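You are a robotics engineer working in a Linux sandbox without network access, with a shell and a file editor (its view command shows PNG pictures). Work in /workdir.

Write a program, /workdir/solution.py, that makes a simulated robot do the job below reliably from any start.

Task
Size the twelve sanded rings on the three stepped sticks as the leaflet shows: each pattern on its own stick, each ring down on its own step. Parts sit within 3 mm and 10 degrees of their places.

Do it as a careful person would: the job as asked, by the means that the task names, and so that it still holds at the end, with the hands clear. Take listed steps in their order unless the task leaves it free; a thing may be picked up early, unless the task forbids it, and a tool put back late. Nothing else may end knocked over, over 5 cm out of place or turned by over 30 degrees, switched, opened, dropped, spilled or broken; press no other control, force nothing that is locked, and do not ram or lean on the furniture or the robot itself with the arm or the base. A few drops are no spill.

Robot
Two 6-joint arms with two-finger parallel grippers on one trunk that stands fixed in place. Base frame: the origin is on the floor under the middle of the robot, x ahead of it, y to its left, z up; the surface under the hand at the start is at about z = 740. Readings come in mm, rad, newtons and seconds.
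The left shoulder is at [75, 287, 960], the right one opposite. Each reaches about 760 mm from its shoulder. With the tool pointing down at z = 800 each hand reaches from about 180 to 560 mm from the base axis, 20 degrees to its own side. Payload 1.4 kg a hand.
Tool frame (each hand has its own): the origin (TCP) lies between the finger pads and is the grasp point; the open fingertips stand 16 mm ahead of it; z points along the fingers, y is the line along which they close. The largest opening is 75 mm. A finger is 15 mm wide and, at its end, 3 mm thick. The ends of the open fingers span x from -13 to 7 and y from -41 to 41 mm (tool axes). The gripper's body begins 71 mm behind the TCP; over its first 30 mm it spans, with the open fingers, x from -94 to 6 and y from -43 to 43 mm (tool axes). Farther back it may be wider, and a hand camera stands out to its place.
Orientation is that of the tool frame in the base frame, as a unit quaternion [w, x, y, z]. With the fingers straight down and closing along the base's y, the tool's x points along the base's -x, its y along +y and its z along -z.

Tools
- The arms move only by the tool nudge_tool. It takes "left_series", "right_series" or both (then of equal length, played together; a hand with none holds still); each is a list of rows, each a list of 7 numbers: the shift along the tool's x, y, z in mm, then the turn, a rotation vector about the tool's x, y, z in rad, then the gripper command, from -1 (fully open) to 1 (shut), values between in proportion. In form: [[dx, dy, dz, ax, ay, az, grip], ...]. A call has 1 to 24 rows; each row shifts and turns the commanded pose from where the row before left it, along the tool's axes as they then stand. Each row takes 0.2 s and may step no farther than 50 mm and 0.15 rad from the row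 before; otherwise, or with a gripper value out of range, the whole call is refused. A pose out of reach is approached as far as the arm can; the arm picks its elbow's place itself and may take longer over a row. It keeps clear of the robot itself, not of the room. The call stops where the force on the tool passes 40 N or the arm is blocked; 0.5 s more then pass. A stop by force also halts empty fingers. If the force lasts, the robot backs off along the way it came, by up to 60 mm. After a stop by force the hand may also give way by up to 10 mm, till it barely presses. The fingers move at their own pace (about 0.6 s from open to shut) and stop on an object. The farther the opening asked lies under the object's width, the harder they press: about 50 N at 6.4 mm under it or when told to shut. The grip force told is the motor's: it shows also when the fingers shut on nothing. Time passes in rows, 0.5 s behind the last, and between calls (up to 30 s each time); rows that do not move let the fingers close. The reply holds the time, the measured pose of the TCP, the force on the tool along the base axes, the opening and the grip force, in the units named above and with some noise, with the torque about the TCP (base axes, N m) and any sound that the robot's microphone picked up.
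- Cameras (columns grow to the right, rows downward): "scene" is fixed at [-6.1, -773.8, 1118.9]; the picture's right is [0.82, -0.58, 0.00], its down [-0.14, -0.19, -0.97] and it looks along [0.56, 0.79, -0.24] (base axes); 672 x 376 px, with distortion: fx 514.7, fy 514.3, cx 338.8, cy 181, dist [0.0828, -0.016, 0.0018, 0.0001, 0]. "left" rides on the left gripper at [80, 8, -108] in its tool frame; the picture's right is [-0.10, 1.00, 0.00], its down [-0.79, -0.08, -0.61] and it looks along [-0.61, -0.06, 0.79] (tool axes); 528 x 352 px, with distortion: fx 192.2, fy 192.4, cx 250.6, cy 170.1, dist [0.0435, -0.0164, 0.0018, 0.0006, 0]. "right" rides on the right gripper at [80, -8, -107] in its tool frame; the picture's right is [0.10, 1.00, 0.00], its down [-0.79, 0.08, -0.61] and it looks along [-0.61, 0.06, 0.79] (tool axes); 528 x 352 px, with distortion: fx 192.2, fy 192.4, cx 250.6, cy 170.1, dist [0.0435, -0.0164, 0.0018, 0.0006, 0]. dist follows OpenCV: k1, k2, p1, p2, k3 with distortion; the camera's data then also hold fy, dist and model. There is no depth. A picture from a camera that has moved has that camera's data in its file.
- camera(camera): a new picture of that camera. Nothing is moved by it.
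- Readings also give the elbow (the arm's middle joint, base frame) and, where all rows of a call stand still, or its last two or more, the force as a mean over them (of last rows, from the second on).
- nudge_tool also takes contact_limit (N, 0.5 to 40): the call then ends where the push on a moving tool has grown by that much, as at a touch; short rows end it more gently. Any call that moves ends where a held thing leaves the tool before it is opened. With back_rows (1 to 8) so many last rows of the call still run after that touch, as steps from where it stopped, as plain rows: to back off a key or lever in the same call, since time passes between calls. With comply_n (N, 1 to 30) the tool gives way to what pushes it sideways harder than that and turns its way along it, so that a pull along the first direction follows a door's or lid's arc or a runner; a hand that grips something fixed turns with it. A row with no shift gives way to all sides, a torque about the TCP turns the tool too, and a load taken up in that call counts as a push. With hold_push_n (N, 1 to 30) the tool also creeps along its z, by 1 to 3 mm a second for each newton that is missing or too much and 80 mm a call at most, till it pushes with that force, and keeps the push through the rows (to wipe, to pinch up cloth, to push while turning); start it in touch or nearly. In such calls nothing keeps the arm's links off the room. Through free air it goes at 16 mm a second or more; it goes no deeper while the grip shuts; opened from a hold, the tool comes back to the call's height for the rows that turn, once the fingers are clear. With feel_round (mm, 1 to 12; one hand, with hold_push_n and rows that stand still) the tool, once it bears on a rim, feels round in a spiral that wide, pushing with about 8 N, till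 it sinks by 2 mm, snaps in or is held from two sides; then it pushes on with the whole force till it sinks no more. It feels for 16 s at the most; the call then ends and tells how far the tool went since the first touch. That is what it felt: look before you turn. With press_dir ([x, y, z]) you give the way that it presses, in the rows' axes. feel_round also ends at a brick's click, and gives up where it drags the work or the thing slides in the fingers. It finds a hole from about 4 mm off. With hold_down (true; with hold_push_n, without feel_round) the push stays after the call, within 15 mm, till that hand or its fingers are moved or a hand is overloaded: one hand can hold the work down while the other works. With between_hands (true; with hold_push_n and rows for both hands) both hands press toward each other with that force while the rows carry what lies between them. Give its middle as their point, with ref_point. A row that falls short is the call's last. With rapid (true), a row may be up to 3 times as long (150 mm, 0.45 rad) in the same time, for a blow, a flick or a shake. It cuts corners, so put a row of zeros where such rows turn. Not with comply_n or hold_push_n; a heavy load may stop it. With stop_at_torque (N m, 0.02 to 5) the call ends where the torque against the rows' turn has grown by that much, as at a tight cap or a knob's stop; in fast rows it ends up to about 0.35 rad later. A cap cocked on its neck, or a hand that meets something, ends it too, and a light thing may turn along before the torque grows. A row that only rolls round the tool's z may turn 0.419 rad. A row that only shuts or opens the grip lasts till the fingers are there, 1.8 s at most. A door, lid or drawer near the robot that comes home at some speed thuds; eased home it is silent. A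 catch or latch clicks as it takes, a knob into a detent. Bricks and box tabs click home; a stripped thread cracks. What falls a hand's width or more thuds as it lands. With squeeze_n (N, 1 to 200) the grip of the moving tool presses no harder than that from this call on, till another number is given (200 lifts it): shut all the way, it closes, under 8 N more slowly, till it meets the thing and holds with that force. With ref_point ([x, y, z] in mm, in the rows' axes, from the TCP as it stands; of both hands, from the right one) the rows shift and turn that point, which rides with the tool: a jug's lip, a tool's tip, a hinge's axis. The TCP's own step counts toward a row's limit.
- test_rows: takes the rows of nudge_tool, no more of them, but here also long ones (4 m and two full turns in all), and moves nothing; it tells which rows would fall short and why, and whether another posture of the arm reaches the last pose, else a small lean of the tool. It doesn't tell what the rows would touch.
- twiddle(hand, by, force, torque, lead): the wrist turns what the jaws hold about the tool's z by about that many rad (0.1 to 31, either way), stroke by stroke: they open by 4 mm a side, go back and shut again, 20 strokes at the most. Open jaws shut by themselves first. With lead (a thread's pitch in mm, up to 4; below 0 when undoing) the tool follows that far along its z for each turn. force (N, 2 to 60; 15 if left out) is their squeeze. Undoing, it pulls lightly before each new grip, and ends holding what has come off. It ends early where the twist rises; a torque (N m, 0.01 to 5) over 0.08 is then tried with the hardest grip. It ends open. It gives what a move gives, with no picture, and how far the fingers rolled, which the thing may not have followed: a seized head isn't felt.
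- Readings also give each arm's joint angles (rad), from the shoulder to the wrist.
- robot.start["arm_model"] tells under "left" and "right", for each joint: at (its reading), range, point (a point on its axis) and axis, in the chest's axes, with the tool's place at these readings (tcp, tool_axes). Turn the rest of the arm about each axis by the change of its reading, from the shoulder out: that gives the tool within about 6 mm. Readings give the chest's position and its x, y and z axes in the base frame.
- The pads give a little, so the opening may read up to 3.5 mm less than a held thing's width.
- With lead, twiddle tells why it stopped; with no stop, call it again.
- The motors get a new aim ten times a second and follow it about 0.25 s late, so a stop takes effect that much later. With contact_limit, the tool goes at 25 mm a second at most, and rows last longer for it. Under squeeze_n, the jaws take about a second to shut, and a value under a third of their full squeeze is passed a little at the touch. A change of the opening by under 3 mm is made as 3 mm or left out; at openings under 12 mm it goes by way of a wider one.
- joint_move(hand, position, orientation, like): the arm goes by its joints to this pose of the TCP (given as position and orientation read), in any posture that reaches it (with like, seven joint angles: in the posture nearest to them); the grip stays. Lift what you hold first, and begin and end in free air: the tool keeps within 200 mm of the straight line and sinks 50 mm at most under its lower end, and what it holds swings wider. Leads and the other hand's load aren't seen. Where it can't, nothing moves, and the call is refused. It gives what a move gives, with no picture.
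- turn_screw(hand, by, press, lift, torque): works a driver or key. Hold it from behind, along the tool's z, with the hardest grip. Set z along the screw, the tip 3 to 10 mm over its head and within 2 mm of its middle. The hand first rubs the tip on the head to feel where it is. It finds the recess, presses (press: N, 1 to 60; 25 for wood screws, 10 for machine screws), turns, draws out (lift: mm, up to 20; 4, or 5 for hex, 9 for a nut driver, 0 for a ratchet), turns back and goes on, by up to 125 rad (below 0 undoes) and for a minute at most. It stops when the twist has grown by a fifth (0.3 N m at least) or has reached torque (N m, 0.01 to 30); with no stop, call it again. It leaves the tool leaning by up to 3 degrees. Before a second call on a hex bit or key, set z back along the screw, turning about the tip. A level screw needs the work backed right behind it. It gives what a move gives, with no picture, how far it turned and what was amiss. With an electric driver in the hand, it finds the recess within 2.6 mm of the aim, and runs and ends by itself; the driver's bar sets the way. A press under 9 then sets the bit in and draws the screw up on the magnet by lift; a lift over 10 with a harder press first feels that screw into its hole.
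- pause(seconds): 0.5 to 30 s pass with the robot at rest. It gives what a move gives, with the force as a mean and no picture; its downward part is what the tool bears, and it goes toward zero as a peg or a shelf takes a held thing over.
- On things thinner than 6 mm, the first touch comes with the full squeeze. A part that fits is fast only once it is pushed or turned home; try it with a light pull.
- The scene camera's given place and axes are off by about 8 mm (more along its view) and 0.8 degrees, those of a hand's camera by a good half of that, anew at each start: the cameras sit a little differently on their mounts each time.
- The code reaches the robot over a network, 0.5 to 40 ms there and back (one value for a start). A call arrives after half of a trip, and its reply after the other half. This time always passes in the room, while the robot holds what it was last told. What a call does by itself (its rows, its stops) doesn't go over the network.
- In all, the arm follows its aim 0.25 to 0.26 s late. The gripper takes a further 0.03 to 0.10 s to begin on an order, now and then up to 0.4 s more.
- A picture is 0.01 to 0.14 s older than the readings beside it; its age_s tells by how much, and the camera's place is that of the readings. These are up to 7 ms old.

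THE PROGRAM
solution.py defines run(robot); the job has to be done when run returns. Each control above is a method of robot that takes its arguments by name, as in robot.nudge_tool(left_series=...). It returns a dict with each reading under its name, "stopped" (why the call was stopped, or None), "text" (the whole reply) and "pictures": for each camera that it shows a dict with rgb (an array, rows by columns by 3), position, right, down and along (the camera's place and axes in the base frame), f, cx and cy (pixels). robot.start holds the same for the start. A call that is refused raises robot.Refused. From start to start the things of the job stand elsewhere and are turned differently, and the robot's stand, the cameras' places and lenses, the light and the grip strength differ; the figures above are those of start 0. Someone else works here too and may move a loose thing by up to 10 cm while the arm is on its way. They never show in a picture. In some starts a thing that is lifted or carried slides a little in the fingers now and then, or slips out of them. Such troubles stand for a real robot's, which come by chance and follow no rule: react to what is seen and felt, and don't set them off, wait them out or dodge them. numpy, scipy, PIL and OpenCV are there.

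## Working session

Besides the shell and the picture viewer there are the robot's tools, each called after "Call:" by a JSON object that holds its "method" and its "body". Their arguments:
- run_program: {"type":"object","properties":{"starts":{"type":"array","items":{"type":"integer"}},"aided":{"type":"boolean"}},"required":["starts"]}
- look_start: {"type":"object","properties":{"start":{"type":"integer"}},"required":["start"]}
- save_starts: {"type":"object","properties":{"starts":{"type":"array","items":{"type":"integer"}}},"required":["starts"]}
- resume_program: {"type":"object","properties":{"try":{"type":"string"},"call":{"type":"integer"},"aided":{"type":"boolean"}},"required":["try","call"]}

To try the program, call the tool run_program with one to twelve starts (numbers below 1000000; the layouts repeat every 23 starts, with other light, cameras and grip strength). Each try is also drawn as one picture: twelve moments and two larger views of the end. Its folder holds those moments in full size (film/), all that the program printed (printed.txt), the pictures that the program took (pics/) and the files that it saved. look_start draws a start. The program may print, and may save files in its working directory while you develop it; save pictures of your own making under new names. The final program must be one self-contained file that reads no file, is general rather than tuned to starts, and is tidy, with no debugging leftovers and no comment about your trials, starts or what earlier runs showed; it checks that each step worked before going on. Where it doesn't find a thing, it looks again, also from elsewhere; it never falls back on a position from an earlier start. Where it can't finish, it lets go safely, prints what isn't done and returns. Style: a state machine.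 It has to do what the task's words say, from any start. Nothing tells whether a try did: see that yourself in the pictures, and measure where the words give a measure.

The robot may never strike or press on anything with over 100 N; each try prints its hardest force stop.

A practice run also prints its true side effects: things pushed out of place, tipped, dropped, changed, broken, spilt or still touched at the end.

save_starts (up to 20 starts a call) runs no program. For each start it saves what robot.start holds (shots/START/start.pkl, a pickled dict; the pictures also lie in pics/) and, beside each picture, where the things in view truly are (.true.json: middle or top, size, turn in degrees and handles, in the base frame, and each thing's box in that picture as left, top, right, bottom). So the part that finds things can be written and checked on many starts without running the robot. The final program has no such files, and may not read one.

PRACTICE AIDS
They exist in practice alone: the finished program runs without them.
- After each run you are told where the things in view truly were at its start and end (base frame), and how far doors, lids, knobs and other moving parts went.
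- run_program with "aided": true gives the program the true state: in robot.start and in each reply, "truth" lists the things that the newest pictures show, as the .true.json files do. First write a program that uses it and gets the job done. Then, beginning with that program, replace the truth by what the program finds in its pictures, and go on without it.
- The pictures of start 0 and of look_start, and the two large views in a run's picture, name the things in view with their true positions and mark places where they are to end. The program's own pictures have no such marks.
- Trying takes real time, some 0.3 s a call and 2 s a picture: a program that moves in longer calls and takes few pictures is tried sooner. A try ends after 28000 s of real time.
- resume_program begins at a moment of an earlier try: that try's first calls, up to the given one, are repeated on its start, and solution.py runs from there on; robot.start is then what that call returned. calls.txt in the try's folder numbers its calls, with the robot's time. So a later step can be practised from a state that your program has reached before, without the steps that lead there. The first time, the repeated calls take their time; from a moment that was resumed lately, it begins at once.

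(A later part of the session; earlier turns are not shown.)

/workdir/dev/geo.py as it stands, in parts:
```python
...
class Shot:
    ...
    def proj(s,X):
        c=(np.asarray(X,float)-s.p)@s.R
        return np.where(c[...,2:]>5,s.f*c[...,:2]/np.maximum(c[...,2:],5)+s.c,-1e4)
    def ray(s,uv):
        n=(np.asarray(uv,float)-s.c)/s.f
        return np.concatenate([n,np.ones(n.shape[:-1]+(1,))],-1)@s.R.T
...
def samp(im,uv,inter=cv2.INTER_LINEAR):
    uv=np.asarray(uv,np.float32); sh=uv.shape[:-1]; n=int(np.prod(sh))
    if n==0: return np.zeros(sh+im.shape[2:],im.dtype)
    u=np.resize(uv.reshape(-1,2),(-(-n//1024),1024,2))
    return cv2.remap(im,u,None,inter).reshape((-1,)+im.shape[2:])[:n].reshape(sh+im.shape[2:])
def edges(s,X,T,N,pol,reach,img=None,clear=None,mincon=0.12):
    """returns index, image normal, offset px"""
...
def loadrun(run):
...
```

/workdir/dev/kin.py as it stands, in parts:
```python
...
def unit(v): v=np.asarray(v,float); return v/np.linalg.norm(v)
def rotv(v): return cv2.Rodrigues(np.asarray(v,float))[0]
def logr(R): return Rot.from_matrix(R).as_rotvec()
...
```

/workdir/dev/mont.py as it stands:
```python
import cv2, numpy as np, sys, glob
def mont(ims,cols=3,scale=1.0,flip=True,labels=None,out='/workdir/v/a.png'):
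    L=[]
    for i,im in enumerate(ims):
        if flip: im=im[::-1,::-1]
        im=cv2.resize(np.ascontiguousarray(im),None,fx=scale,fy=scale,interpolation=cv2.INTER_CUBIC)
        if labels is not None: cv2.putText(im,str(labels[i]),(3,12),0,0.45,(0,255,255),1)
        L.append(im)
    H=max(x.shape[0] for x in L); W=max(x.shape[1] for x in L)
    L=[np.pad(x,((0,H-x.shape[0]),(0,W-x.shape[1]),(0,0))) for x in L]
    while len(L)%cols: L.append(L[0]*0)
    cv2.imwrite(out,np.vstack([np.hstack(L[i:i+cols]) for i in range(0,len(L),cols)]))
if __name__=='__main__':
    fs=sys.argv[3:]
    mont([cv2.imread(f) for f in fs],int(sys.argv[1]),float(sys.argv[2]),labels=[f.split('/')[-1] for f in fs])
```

View /workdir/v/a.png

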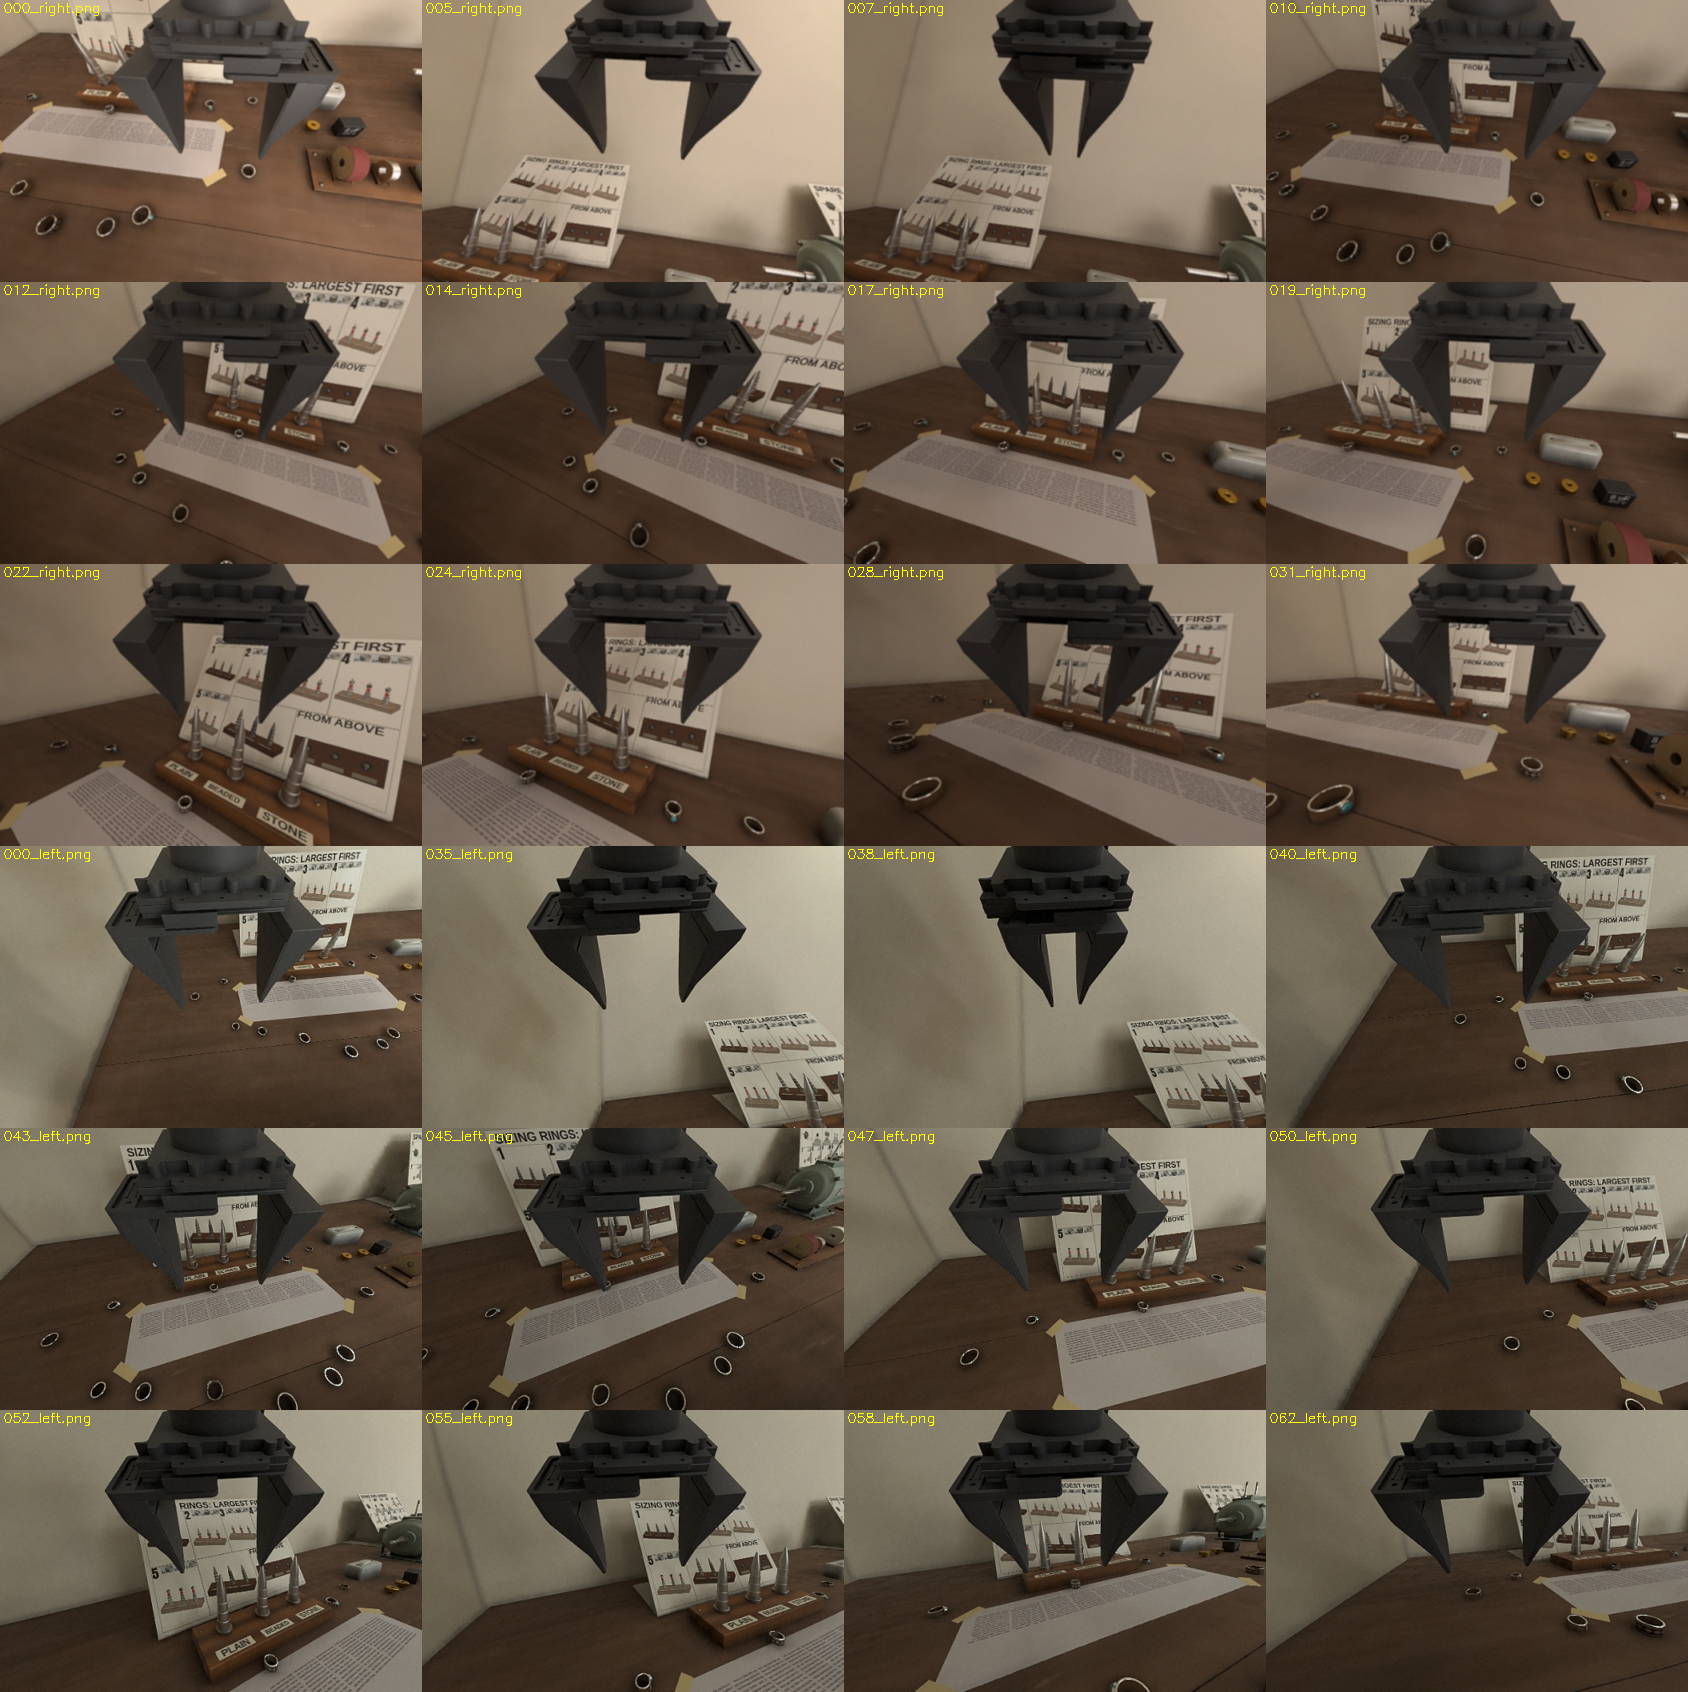

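View /workdir/start0/pics/000_scene.png

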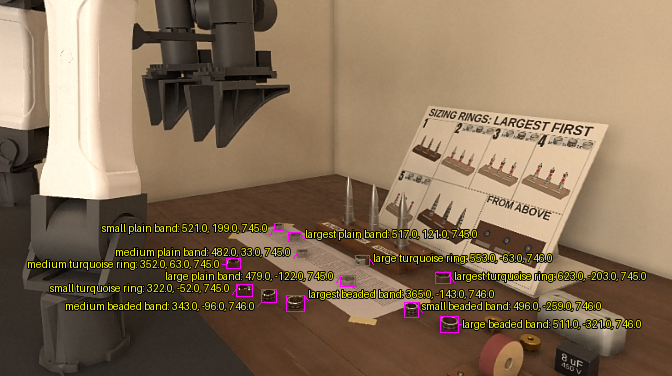

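```bash
cd /workdir/dev; cat > t7.py <<'E'
from geo import *
from mont import mont
ims=[]
for run,idx in (('006_start2',22),('006_start7',22),('006_start9',52),('006_start10',22),('006_start15',24),('006_start16',55)):
    L,S,T=loadrun(run)
    s=min(S,key=lambda s:abs(s.i-idx))
    # virtual camera looking at stand
    tgt=np.array([630,0,800.]); zc=unit(tgt-s.p); xc=unit(np.cross(zc,UP)); yc=np.cross(zc,xc)
    u,v=np.meshgrid(np.arange(-420,420),np.arange(-260,260)); d=np.linalg.norm(tgt-s.p)
    X=tgt+(u[...,None]*xc+v[...,None]*yc)*0.42
    im=samp(s.rgb,s.proj(X),cv2.INTER_CUBIC)[...,::-1]
    ims.append(np.clip(255*(im/200.)**0.7,0,255).astype(np.uint8))
mont(ims,2,1,False)
E
python3 t7.py
```

```text
(no output)
```

View /workdir/v/a.png

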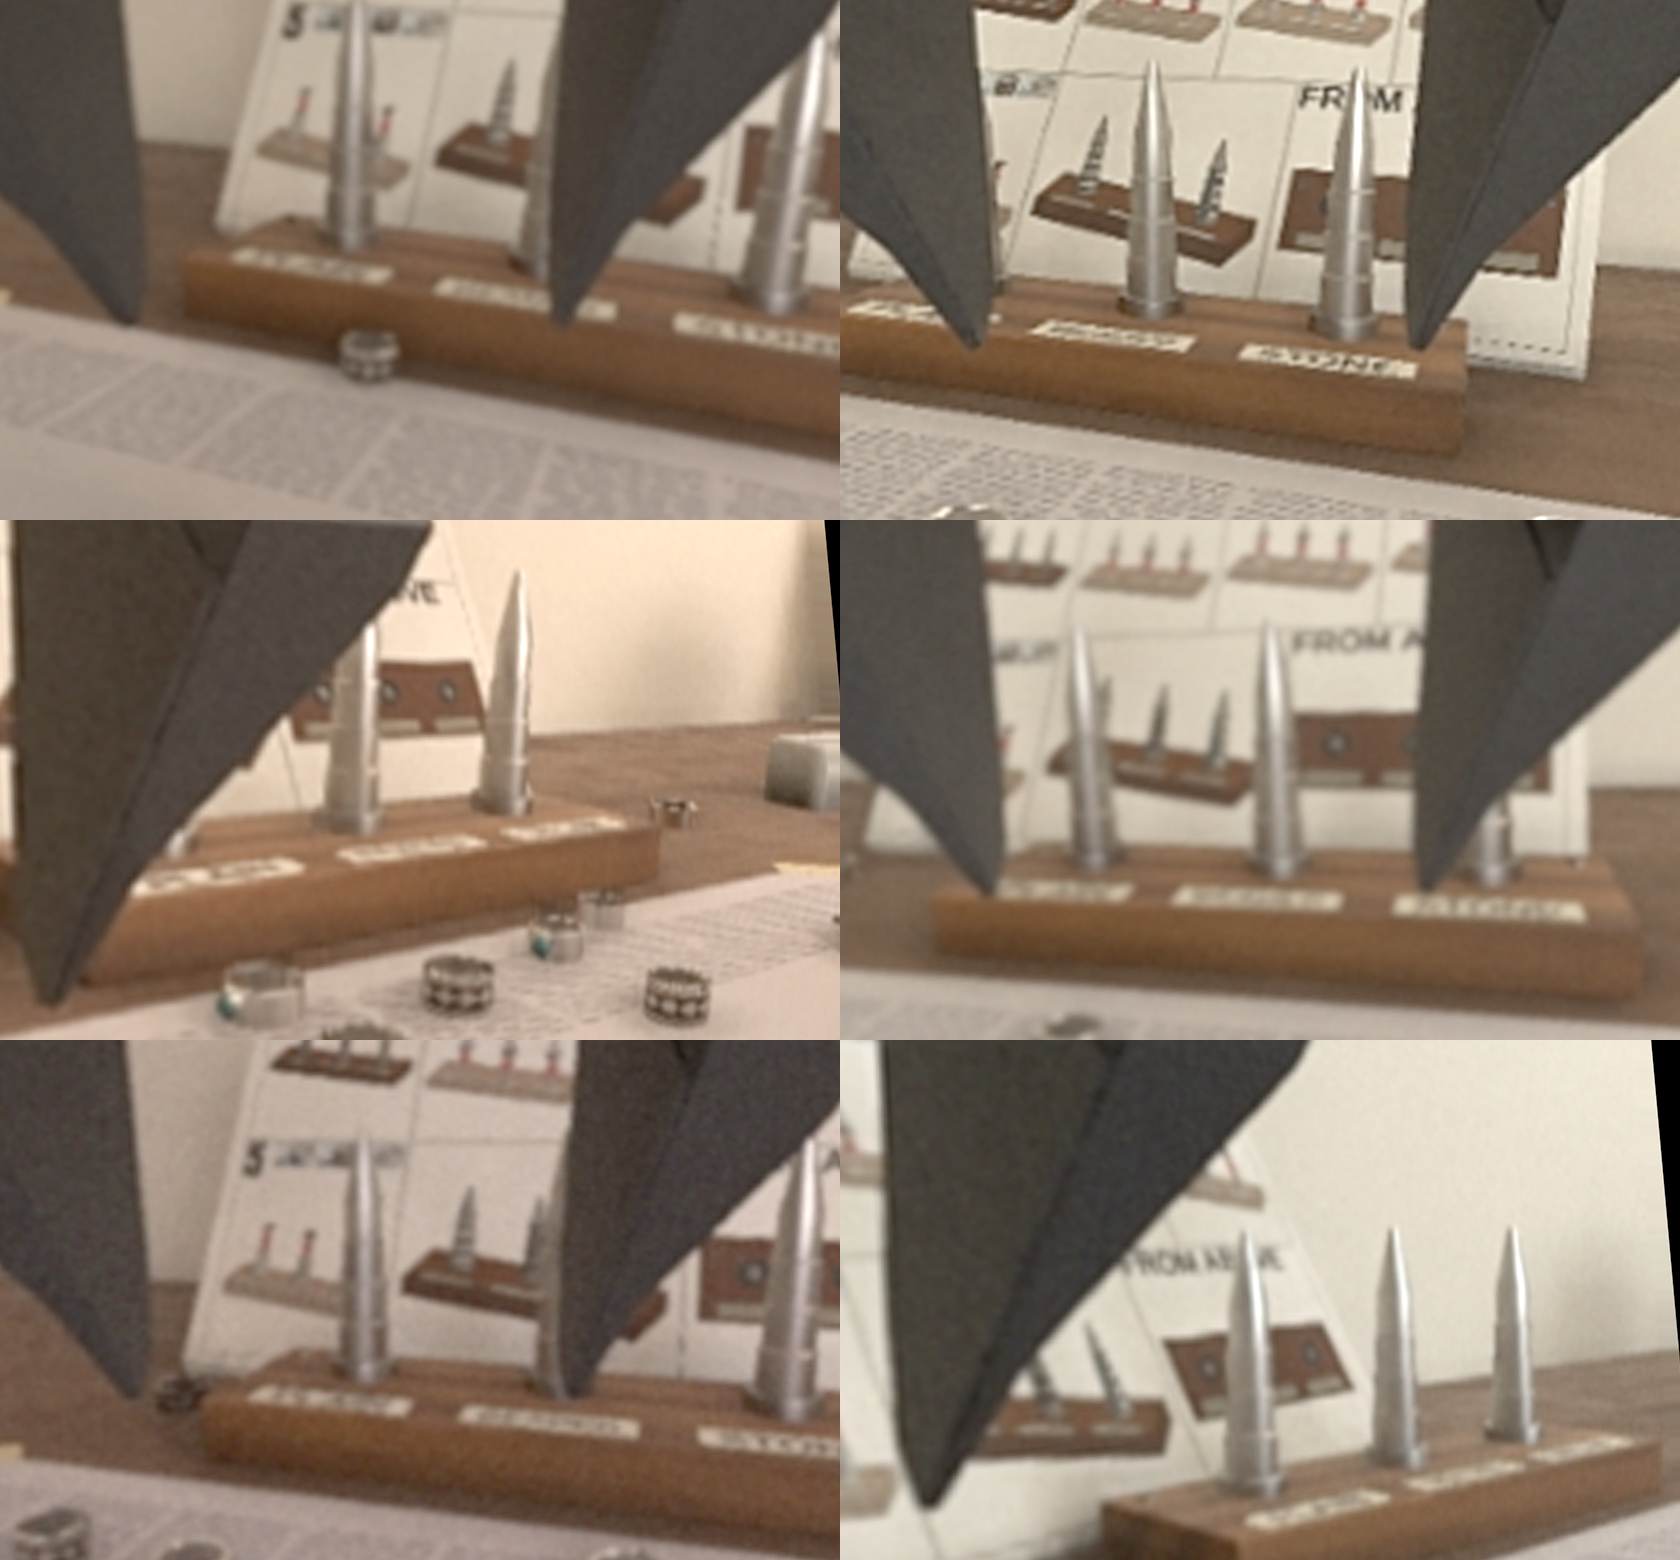

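```bash
cd /workdir/dev; cat > t7.py <<'E'
from geo import *
from mont import mont
ims=[]
L,S,T=loadrun('006_start7')
for h in ('right','left'):
  for s in [s for s in S if s.hand==h][:2]:
    im=s.rgb[:440,250:860,::-1]; im=np.clip(255*(im/220.)**0.6,0,255).astype(np.uint8)
    im=cv2.resize(im,None,fx=1.4,fy=1.4,interpolation=cv2.INTER_CUBIC)
    for u in range(250,860,50): cv2.line(im,(int((u-250)*1.4),0),(int((u-250)*1.4),8),(0,255,0)); cv2.putText(im,str(u),(int((u-250)*1.4),20),0,0.4,(0,255,0))
    for v in range(0,440,50): cv2.line(im,(0,int(v*1.4)),(8,int(v*1.4)),(0,255,0)); cv2.putText(im,str(v),(8,int(v*1.4)),0,0.4,(0,255,0))
    ims.append(im); print(s.opening,(s.p-s.tp)@s.tR,s.tR.T@s.R)
mont(ims,2,1,False)
E
python3 t7.py
```

```text
75.0 [  78.91   -7.45 -108.08] [[-0.1   0.79 -0.61]
 [-1.   -0.08  0.06]
 [ 0.    0.61  0.79]]
25.4 [  79.1    -7.55 -108.  ] [[-0.1   0.79 -0.61]
 [-1.   -0.08  0.06]
 [ 0.    0.61  0.79]]
75.0 [  79.79    7.84 -107.24] [[ 0.1   0.79 -0.61]
 [-1.    0.08 -0.06]
 [ 0.    0.61  0.79]]
25.1 [  79.89    7.35 -107.23] [[ 0.1   0.79 -0.61]
 [-1.    0.08 -0.06]
 [ 0.    0.61  0.79]]
```

View /workdir/v/a.png

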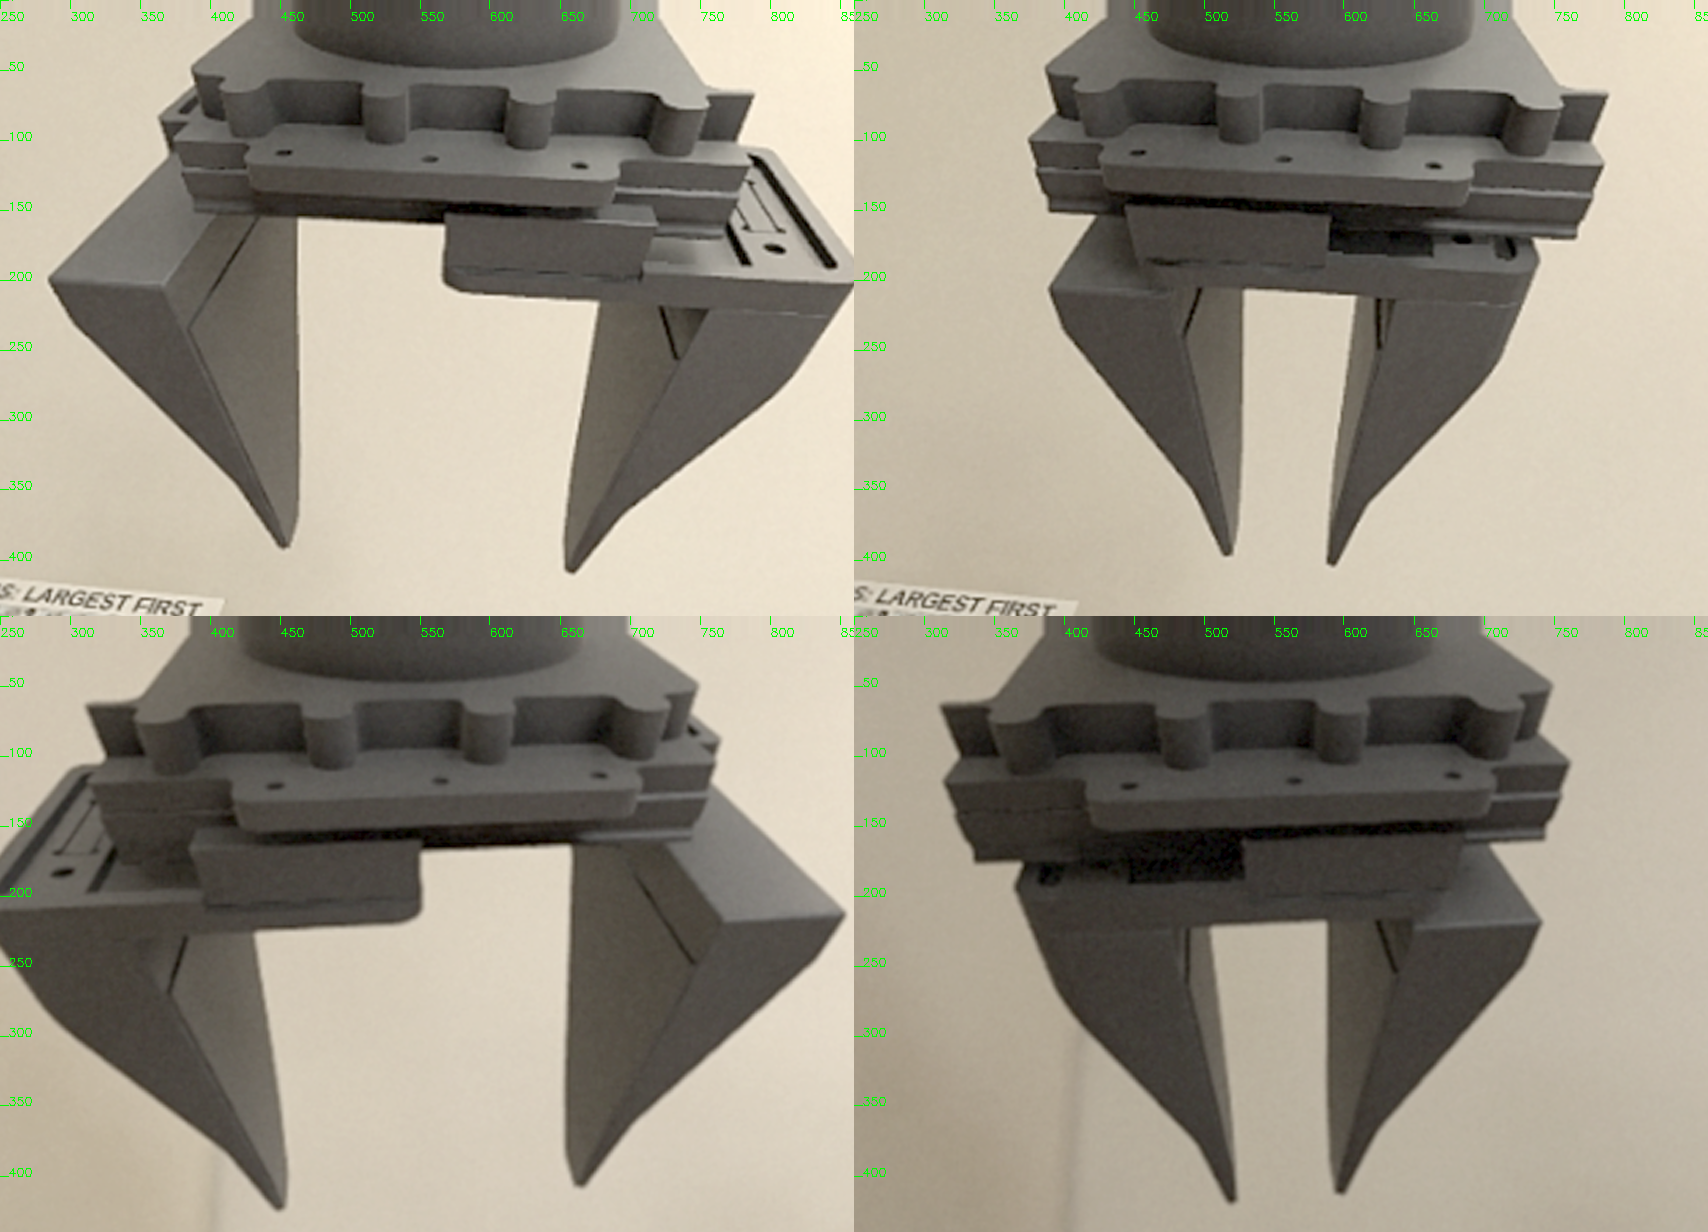

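```bash
cd /workdir/dev; cat > f1.py <<'E'
from geo import *
from mont import mont
from scipy.optimize import least_squares
runs=['006_start%d'%i for i in (2,7,9,10,15,16,20,22)]
D=[]
for r in runs:
    L,S,T=loadrun(r)
    for h in ('right','left'):
        ss=[s for s in S if s.hand==h]
        mp=np.mean([(s.p-s.tp)@s.tR for s in ss],0); mR=Rotation.from_matrix([s.tR.T@s.R for s in ss]).mean().as_matrix()
        for s in ss[:2]: s.p=mp.copy(); s.R=mR.copy()
        D.append((r,h,ss[:2],mp,mR)); print(r,h,mp,np.degrees(logr(mR)),ss[0].c,ss[0].f)
s=D[2][2][0]
def hit(uv,ax,val):
    r=s.ray(np.array(uv,float)); return s.p+r*((val-s.p[ax])/r[:,ax:ax+1])
print(hit([(462,156),(463,300),(462,368),(456,390)],1,37.5))
print(hit([(450,392),(420,347),(303,235),(285,200)],0,6))
print(hit([(678,216),(660,340),(654,385),(654,408)],1,-37.5))
print(hit([(661,409),(693,370),(803,283),(820,262),(860,203)],0,6))
print(hit([(567,163),(566,203),(580,209),(678,216),(462,156),(567,162)],0,6))
pickle.dump(D,open('fing.pkl','wb'))
E
python3 f1.py
```

```text
006_start2 right [  79.67   -8.06 -108.65] [ 28.49 -31.44 -91.77] [552.8 361.8] 384.4
006_start2 left [  80.54    8.05 -107.99] [ 30.58 -27.8  -81.04] [552.8 361.8] 384.4
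006_start7 right [  79.36   -7.39 -108.39] [ 28.31 -31.39 -91.81] [552.8 361.8] 384.4
006_start7 left [  79.45    8.   -107.26] [ 30.44 -27.75 -81.18] [552.8 361.8] 384.4
006_start9 right [  79.68   -7.89 -108.47] [ 28.47 -31.45 -91.76] [552.8 361.8] 384.4
006_start9 left [  80.29    8.1  -107.91] [ 30.6  -27.78 -81.1 ] [552.8 361.8] 384.4
006_start10 right [  79.3    -7.92 -108.3 ] [ 28.46 -31.31 -91.77] [552.8 361.8] 384.4
006_start10 left [  80.07    7.32 -107.82] [ 30.61 -27.71 -81.13] [552.8 361.8] 384.4
006_start15 right [  79.62   -8.04 -108.46] [ 28.44 -31.41 -91.85] [552.8 361.8] 384.4
006_start15 left [  80.34    8.1  -107.94] [ 30.53 -27.76 -81.18] [552.8 361.8] 384.4
006_start16 right [  79.78   -8.17 -108.33] [ 28.48 -31.41 -91.86] [552.8 361.8] 384.4
006_start16 left [  80.5     7.78 -107.88] [ 30.62 -27.81 -81.17] [552.8 361.8] 384.4
006_start20 right [  79.62   -7.96 -108.66] [ 28.47 -31.44 -91.74] [552.8 361.8] 384.4
006_start20 left [  80.37    8.48 -107.77] [ 30.54 -27.78 -81.08] [552.8 361.8] 384.4
006_start22 right [  79.18   -7.58 -108.25] [ 28.5  -31.34 -91.74] [552.8 361.8] 384.4
006_start22 left [  79.64    7.46 -107.45] [ 30.59 -27.74 -81.05] [552.8 361.8] 384.4
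[[-54.44  37.5  -46.71]
 [-24.96  37.5   -6.81]
 [ -7.63  37.5   13.43]
 [  2.36  37.5   14.13]]
[[  6.    37.98  10.04]
 [  6.    42.15 -15.22]
 [  6.    59.55 -54.64]
 [  6.    58.91 -63.48]]
[[-41.69 -37.5  -36.16]
 [-17.33 -37.5   -0.73]
 [ -6.65 -37.5   13.18]
 [  2.   -37.5   15.75]]
[[  6.   -38.45   9.61]
 [  6.   -42.86 -14.21]
 [  6.   -57.6  -49.67]
 [  6.   -58.22 -55.61]
 [  6.   -58.28 -69.23]]
[[  6.    -2.75 -74.16]
 [  6.    -2.77 -66.17]
 [  6.    -5.68 -65.02]
 [  6.   -25.64 -64.62]
 [  6.    17.22 -74.57]
 [  6.    -2.74 -74.34]]
```

```bash
cd /workdir/dev; cat > f2.py <<'E'
from geo import *
from mont import mont
from scipy.optimize import least_squares
D=pickle.load(open('fing.pkl','rb'))
MOUNT_R=Rotation.from_matrix([d[4] for d in D if d[1]=='right']+[np.diag([1,-1,1])@d[4]@np.diag([-1,1,1]) for d in D if d[1]=='left']).mean().as_matrix()
print(repr(MOUNT_R.round(4)))
# outline vertices (x, offset beyond pad plane, z); shared by both fingers
V=np.array([[-54,0,-47],[-25,0,-7],[-7.5,0,13.3],[2,0,15],[2,2,15],[5,4.5,-12],[6,21,-50]],float)
def pts(V,opening,hand):
    X=[];T=[];N=[]
    for sg in (1,-1):
        W=V*[1,sg,1]+[0,sg*opening/2,0]
        for k,(n,a,b) in enumerate([(6,0.35,0.95),(6,0.08,0.92),(4,0.2,0.8),(1,0.5,0.5),(6,0.12,0.9),(8,0.08,0.9)]):
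            t=np.linspace(a,b,n)[:,None]; X.append(W[k]+t*(W[k+1]-W[k])); T.append(np.tile(unit(W[k+1]-W[k]),(n,1))); N.append(np.tile([0,-sg,0] if k<3 else [0.6,0,0.8] if k==3 else [0,sg,0],(n,1)))
    return np.vstack(X),np.vstack(T),np.vstack(N).astype(float)
M=np.zeros((len(D),6))
def setp(d,m):
    for s in d[2]: s.p=d[3]+d[4]@m[:3]; s.R=d[4]@rotv(m[3:]/200)
for it,reach in enumerate((24,16,10,6,4,4,4)):
    obs=[]
    for d,m in zip(D,M):
        setp(d,m); o=[]
        for s in d[2]:
            X,T,N=pts(V,s.opening,d[1]); i,n,off=edges(s,X,T,N,np.ones(len(X)),reach,mincon=0.2)
            o.append((i,n,(s.proj(X[i])*n).sum(1)+off))
        obs.append(o)
    V0=np.array([[-54,0,-47],[-25,0,-7],[-7.5,0,13.3],[2,0,15],[2,2,15],[5,4.5,-12],[6,21,-50]],float)
    def f(x):
        Vv=x[:V.size].reshape(V.shape); Mm=x[V.size:].reshape(-1,6); r=[]
        PP={op:pts(Vv,op,'')[0] for op in (0,75)}
        for d,m,o in zip(D,Mm,obs):
            setp(d,m)
            for s,(i,n,c) in zip(d[2],o):
                X=PP[0]+(PP[75]-PP[0])*s.opening/75
                e=((s.proj(X[i])*n).sum(1)-c)/max(0.4,reach/8); r.append(np.sign(e)*np.sqrt(2*np.log1p(e*e/2)))
        return np.concatenate(r+[(Mm/[3,3,4,1.7,1.7,1.7]).ravel(),((Vv-V0)/np.where(V0==0,0.3,0.01 if it<2 else 3)).ravel()])
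    o=least_squares(f,np.r_[V.ravel(),M.ravel()],max_nfev=8); V=o.x[:V.size].reshape(V.shape); M=o.x[V.size:].reshape(-1,6)
    print(reach,np.sqrt(np.mean(o.fun**2)),len(o.fun))
print(V); 
for d,m in zip(D,M): print(d[0],d[1],m)
print(M.mean(0),M.std(0))
ims=[]
for d,m in list(zip(D,M))[:4]:
    setp(d,m)
    for s in d[2]:
        im=cv2.resize(s.rgb[200:460,330:780,::-1],None,fx=2,fy=2,interpolation=cv2.INTER_CUBIC)
        for u in s.proj(pts(V,s.opening,'')[0]): cv2.circle(im,tuple(int(round(x)) for x in (u-[330,200])*2+0.5),1,(0,0,255),-1)
        ims.append(im)
mont(ims[:4],2,0.9,False)
pickle.dump((V,M),open('fingfit.pkl','wb'))
E
time python3 f2.py
```

```text
array([[-0.1 ,  0.79, -0.61],
       [-1.  , -0.08,  0.06],
       [-0.  ,  0.61,  0.79]])
24 0.6202043710399774 1964
16 0.6406761862599638 2088
10 0.3476512386398774 2097
6 0.39256501465908816 2101
4 0.46377695175894446 2101
4 0.4604912282445797 2101
4 0.4605849987069956 2101
[[-51.48   2.27 -36.21]
 [-18.36   0.13   1.07]
 [ -6.16   0.26  15.48]
 [  4.12   0.29  15.24]
 [  4.78   2.57  15.37]
 [  5.05   7.42 -12.47]
 [  5.28  22.72 -49.28]]
006_start2 right [ 0.46  4.63 -5.48 -1.02  0.49  0.97]
006_start2 left [ 0.29  1.29 -8.96  1.11 -0.54  1.12]
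006_start7 right [-0.33  1.45 -2.87  0.26  0.47 -0.78]
006_start7 left [-0.73 -3.65  3.13  1.08 -0.74 -1.39]
006_start9 right [  0.07   2.72 -10.05   1.54   0.35  -0.22]
006_start9 left [ 3.21 -3.15 -4.69 -1.01 -0.44 -0.92]
006_start10 right [-1.81 -1.6  -4.15  0.78 -0.1   0.4 ]
006_start10 left [-0.25 -6.32 -6.02 -0.07 -0.14  0.6 ]
006_start15 right [ 0.8   0.64 -4.5   1.08 -1.43  1.62]
006_start15 left [-2.72 -3.   16.57  0.03 -0.72  0.68]
006_start16 right [ 0.54 -6.02  8.5   0.63 -0.14  0.29]
006_start16 left [ 0.45 -1.44  2.91  0.18 -2.2   0.98]
006_start20 right [ 2.21 -1.14 -1.32 -0.07  0.   -1.57]
006_start20 left [ 0.   -3.2   4.9   1.67 -0.16 -0.46]
006_start22 right [-0.04 -0.88  7.79  0.87  0.96  0.23]
006_start22 left [ -2.11  -5.16 -10.83  -1.03  -1.53  -0.57]
[ 0.   -1.55 -0.94  0.38 -0.37  0.06] [1.42 3.03 7.37 0.85 0.8  0.91]
real	0m9.417s
user	0m14.704s
sys	0m0.064s
```

View /workdir/v/a.png

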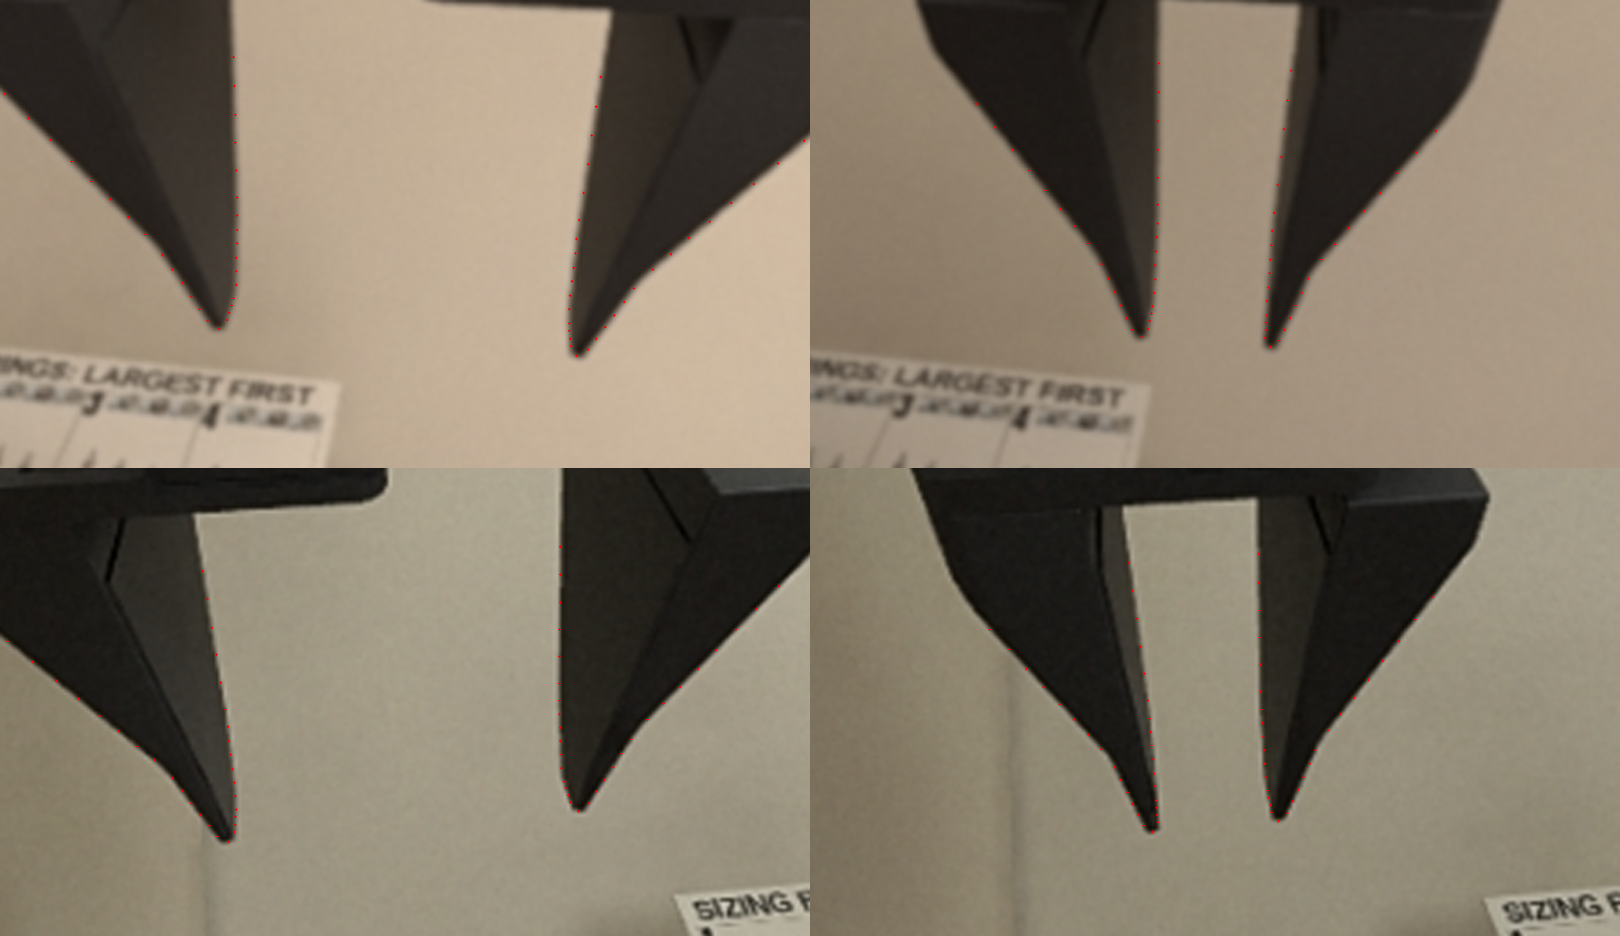

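```bash
cd /workdir/dev; sed -e 's/M=np.zeros((len(D),6))/M=np.zeros((len(D),7))/; s/reshape(-1,6)/reshape(-1,7)/g; s/rotv(m\[3:\]\/200)/rotv(m[3:6]\/200); s.f=384.4*(1+m[6]\/100)/; s/\[3,3,4,1.7,1.7,1.7\]/[2.5,2.5,7,1.2,1.2,1.2,FS]/; s/^D=pickle/import sys; FS=float(sys.argv[1]); D=pickle/' f2.py > f3.py
python3 - <<'E'
s=open('/workdir/dev/f3.py').read()
s=s.replace("((Vv-V0)/np.where(V0==0,0.3,0.01 if it<2 else 3)).ravel()","((Vv-V0)/np.where(V0==0,1,0.01 if it<2 else 10)).ravel(),(Vv[3:5,2]-16)/0.05")
s=s.replace("print(repr(MOUNT_R.round(4)))","print(MOUNT_R.round(4).tolist())")
open('/workdir/dev/f3.py','w').write(s)
E
python3 f3.py 3 | tail -26; python3 f3.py 0.001 | tail -27
```

```text
4 0.39709191984980696 2119
4 0.3924741131144288 2119
[[-50.6    2.38 -35.09]
 [-16.69   0.1    2.08]
 [ -4.82   0.29  16.38]
 [  5.43   0.25  16.  ]
 [  6.2    2.58  16.  ]
 [  6.4    7.42 -11.66]
 [  6.61  22.89 -48.98]]
006_start2 right [ 0.4   5.73 -7.09 -1.63  0.39  0.97  0.93]
006_start2 left [ 0.45  3.14 -6.1   1.39 -0.59  1.05 -2.01]
006_start7 right [-0.45  3.12 -1.58  0.35  0.46 -0.72 -1.01]
006_start7 left [-0.64 -2.49  2.    0.49 -0.67 -1.37  0.68]
006_start9 right [ -0.02   3.97 -10.42   1.06   0.29  -0.2    0.11]
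006_start9 left [ 3.31 -1.44 -3.34 -0.88 -0.39 -0.97 -1.05]
006_start10 right [-1.9  -0.8  -7.18 -0.2  -0.15  0.39  1.9 ]
006_start10 left [-0.15 -5.04 -6.52 -0.5  -0.1   0.58  0.21]
006_start15 right [ 0.74  1.33 -7.92 -0.09 -1.5   1.58  2.18]
006_start15 left [-2.6  -1.65 16.23 -0.37 -0.71  0.65  0.13]
006_start16 right [ 0.39 -4.24 10.17  0.86 -0.12  0.35 -1.37]
006_start16 left [ 0.53 -0.22  2.02 -0.33 -2.12  0.99  0.49]
006_start20 right [ 2.08  0.26 -1.33 -0.36  0.   -1.53 -0.13]
006_start20 left [ 0.13 -1.72  5.37  1.49 -0.16 -0.51 -0.46]
006_start22 right [-0.11  0.13  6.1   0.02  0.87  0.22  1.12]
006_start22 left [ -2.04  -3.72 -10.61  -1.24  -1.46  -0.58  -0.28]
[ 0.01 -0.23 -1.26  0.   -0.37  0.06  0.09] [1.41 2.97 7.48 0.87 0.77 0.9  1.1 ]
4 0.42601888218487655 2119
4 0.42747971100262144 2119
4 0.40252764079486564 2119
[[-50.39   2.36 -34.88]
 [-16.67   0.1    2.07]
 [ -4.8    0.29  16.36]
 [  5.43   0.25  16.  ]
 [  6.22   2.58  16.  ]
 [  6.41   7.42 -11.66]
 [  6.59  23.09 -49.41]]
006_start2 right [ 0.37  5.96 -5.71 -1.37  0.42  0.99  0.  ]
006_start2 left [ 0.39  2.58 -9.19  0.68 -0.5   1.09 -0.  ]
006_start7 right [-0.44  2.82 -3.08 -0.05  0.44 -0.74 -0.  ]
006_start7 left [-0.63 -2.31  2.93  0.71 -0.69 -1.39  0.  ]
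006_start9 right [ -0.01   3.99 -10.27   1.08   0.28  -0.2    0.  ]
006_start9 left [ 3.32 -1.78 -4.9  -1.31 -0.4  -0.94 -0.  ]
006_start10 right [-1.92 -0.28 -4.38  0.41 -0.13  0.44  0.  ]
006_start10 left [-0.14 -4.99 -6.21 -0.45 -0.11  0.57  0.  ]
006_start15 right [ 0.67  1.94 -4.72  0.66 -1.45  1.64  0.  ]
006_start15 left [-2.6  -1.63 16.38 -0.34 -0.71  0.65  0.  ]
006_start16 right [ 0.44 -4.66  8.31  0.27 -0.19  0.31 -0.  ]
006_start16 left [ 0.53 -0.08  2.7  -0.16 -2.12  0.98  0.  ]
006_start20 right [ 2.08  0.2  -1.53 -0.45 -0.01 -1.53 -0.  ]
006_start20 left [ 0.11 -1.86  4.71  1.29 -0.13 -0.49 -0.  ]
006_start22 right [-0.12  0.45  7.6   0.43  0.89  0.24  0.  ]
006_start22 left [ -2.04  -3.83 -11.04  -1.38  -1.45  -0.58  -0.  ]
[ 0.   -0.22 -1.15  0.   -0.36  0.06  0.  ] [1.41 3.01 7.38 0.82 0.76 0.91 0.  ]
```

```bash
cd /workdir/dev; cat > f4.py <<'E'
from geo import *
D=pickle.load(open('fing.pkl','rb')); V,M=pickle.load(open('fingfit.pkl','rb'))
d=D[2]; m=M[2]; s=d[2][0]; s.p=d[3]+d[4]@m[:3]; s.R=d[4]@rotv(m[3:6]/200)
def hit(uv,ax,val):
    r=s.ray(np.array(uv,float)); return s.p+r*((val-s.p[ax])/r[:,ax:ax+1])
print(hit([(303,235),(285,200),(372,112)],0,6.5)-[0,37.5,0])
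print(hit([(803,283),(820,262),(860,203),(797,107),(567,163),(566,205)],0,6.5)+[0,37.5,0])
print(hit([(430,0),(387,50),(364,85),(388,151),(462,156),(567,162),(765,170),(788,70),(710,0)],0,6.5))
s=d[2][1]; s.p=d[3]+d[4]@m[:3]; s.R=d[4]@rotv(m[3:6]/200)
print(hit([(390,205),(412,152),(457,198),(740,188),(712,258)],0,6.5))
print(Rotation.from_matrix([d[4] for d in D if d[1]=='right']).mean().as_matrix().round(4).tolist(),np.mean([d[3] for d in D if d[1]=='right'],0))
print(Rotation.from_matrix([d[4] for d in D if d[1]=='left']).mean().as_matrix().round(4).tolist(),np.mean([d[3] for d in D if d[1]=='left'],0))
L,S,T=loadrun('006_start7'); print({k:v for k,v in L[6][2]['pictures'].get('right',L[5][2]['pictures'].get('right')).items() if k!='rgb'}); print({k:v for k,v in L[4][2].items() if k not in('truth','pictures')})
E
python3 f4.py
```

```text
[[  6.5   25.38 -52.35]
 [  6.5   24.74 -61.64]
 [  6.5   -3.26 -80.7 ]]
[[  6.5  -22.62 -47.78]
 [  6.5  -23.23 -54.  ]
 [  6.5  -23.24 -68.28]
 [  6.5   -3.36 -84.26]
 [  6.5   34.99 -73.17]
 [  6.5   34.92 -64.33]]
[[  6.5   19.12 -96.4 ]
 [  6.5   28.07 -90.1 ]
 [  6.5   34.08 -84.97]
 [  6.5   33.57 -73.76]
 [  6.5   18.47 -73.51]
 [  6.5   -2.5  -73.36]
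 [  6.5  -40.15 -73.72]
 [  6.5  -37.03 -89.27]
 [  6.5  -22.41 -97.16]]
[[  6.5   37.22 -61.92]
 [  6.5   28.61 -73.8 ]
 [  6.5   21.27 -64.52]
 [  6.5  -36.92 -70.02]
 [  6.5  -36.93 -53.23]]
[[-0.098, 0.7867, -0.6095], [-0.9952, -0.0774, 0.0601], [0.0001, 0.6124, 0.7905]] [  79.53   -7.88 -108.44]
[[0.097, 0.7868, -0.6096], [-0.9953, 0.0769, -0.059], [0.0004, 0.6124, 0.7905]] [  80.15    7.91 -107.75]
{'position': array([ 269.8, -387.3, 1024.1]), 'right': array([-0.05,  0.99, -0.09]), 'down': array([-0.21,  0.08,  0.97]), 'along': array([0.98, 0.06, 0.21]), 'f': 192.2, 'cx': 250.6, 'cy': 170.1, 'fy': 192.4, 'dist': array([ 0.04, -0.02,  0.  ,  0.  ,  0.  ]), 'model': 'radial', 'age_s': 0.123}
{'stopped': None, 'text': 'taken', 'taken': ''}
```

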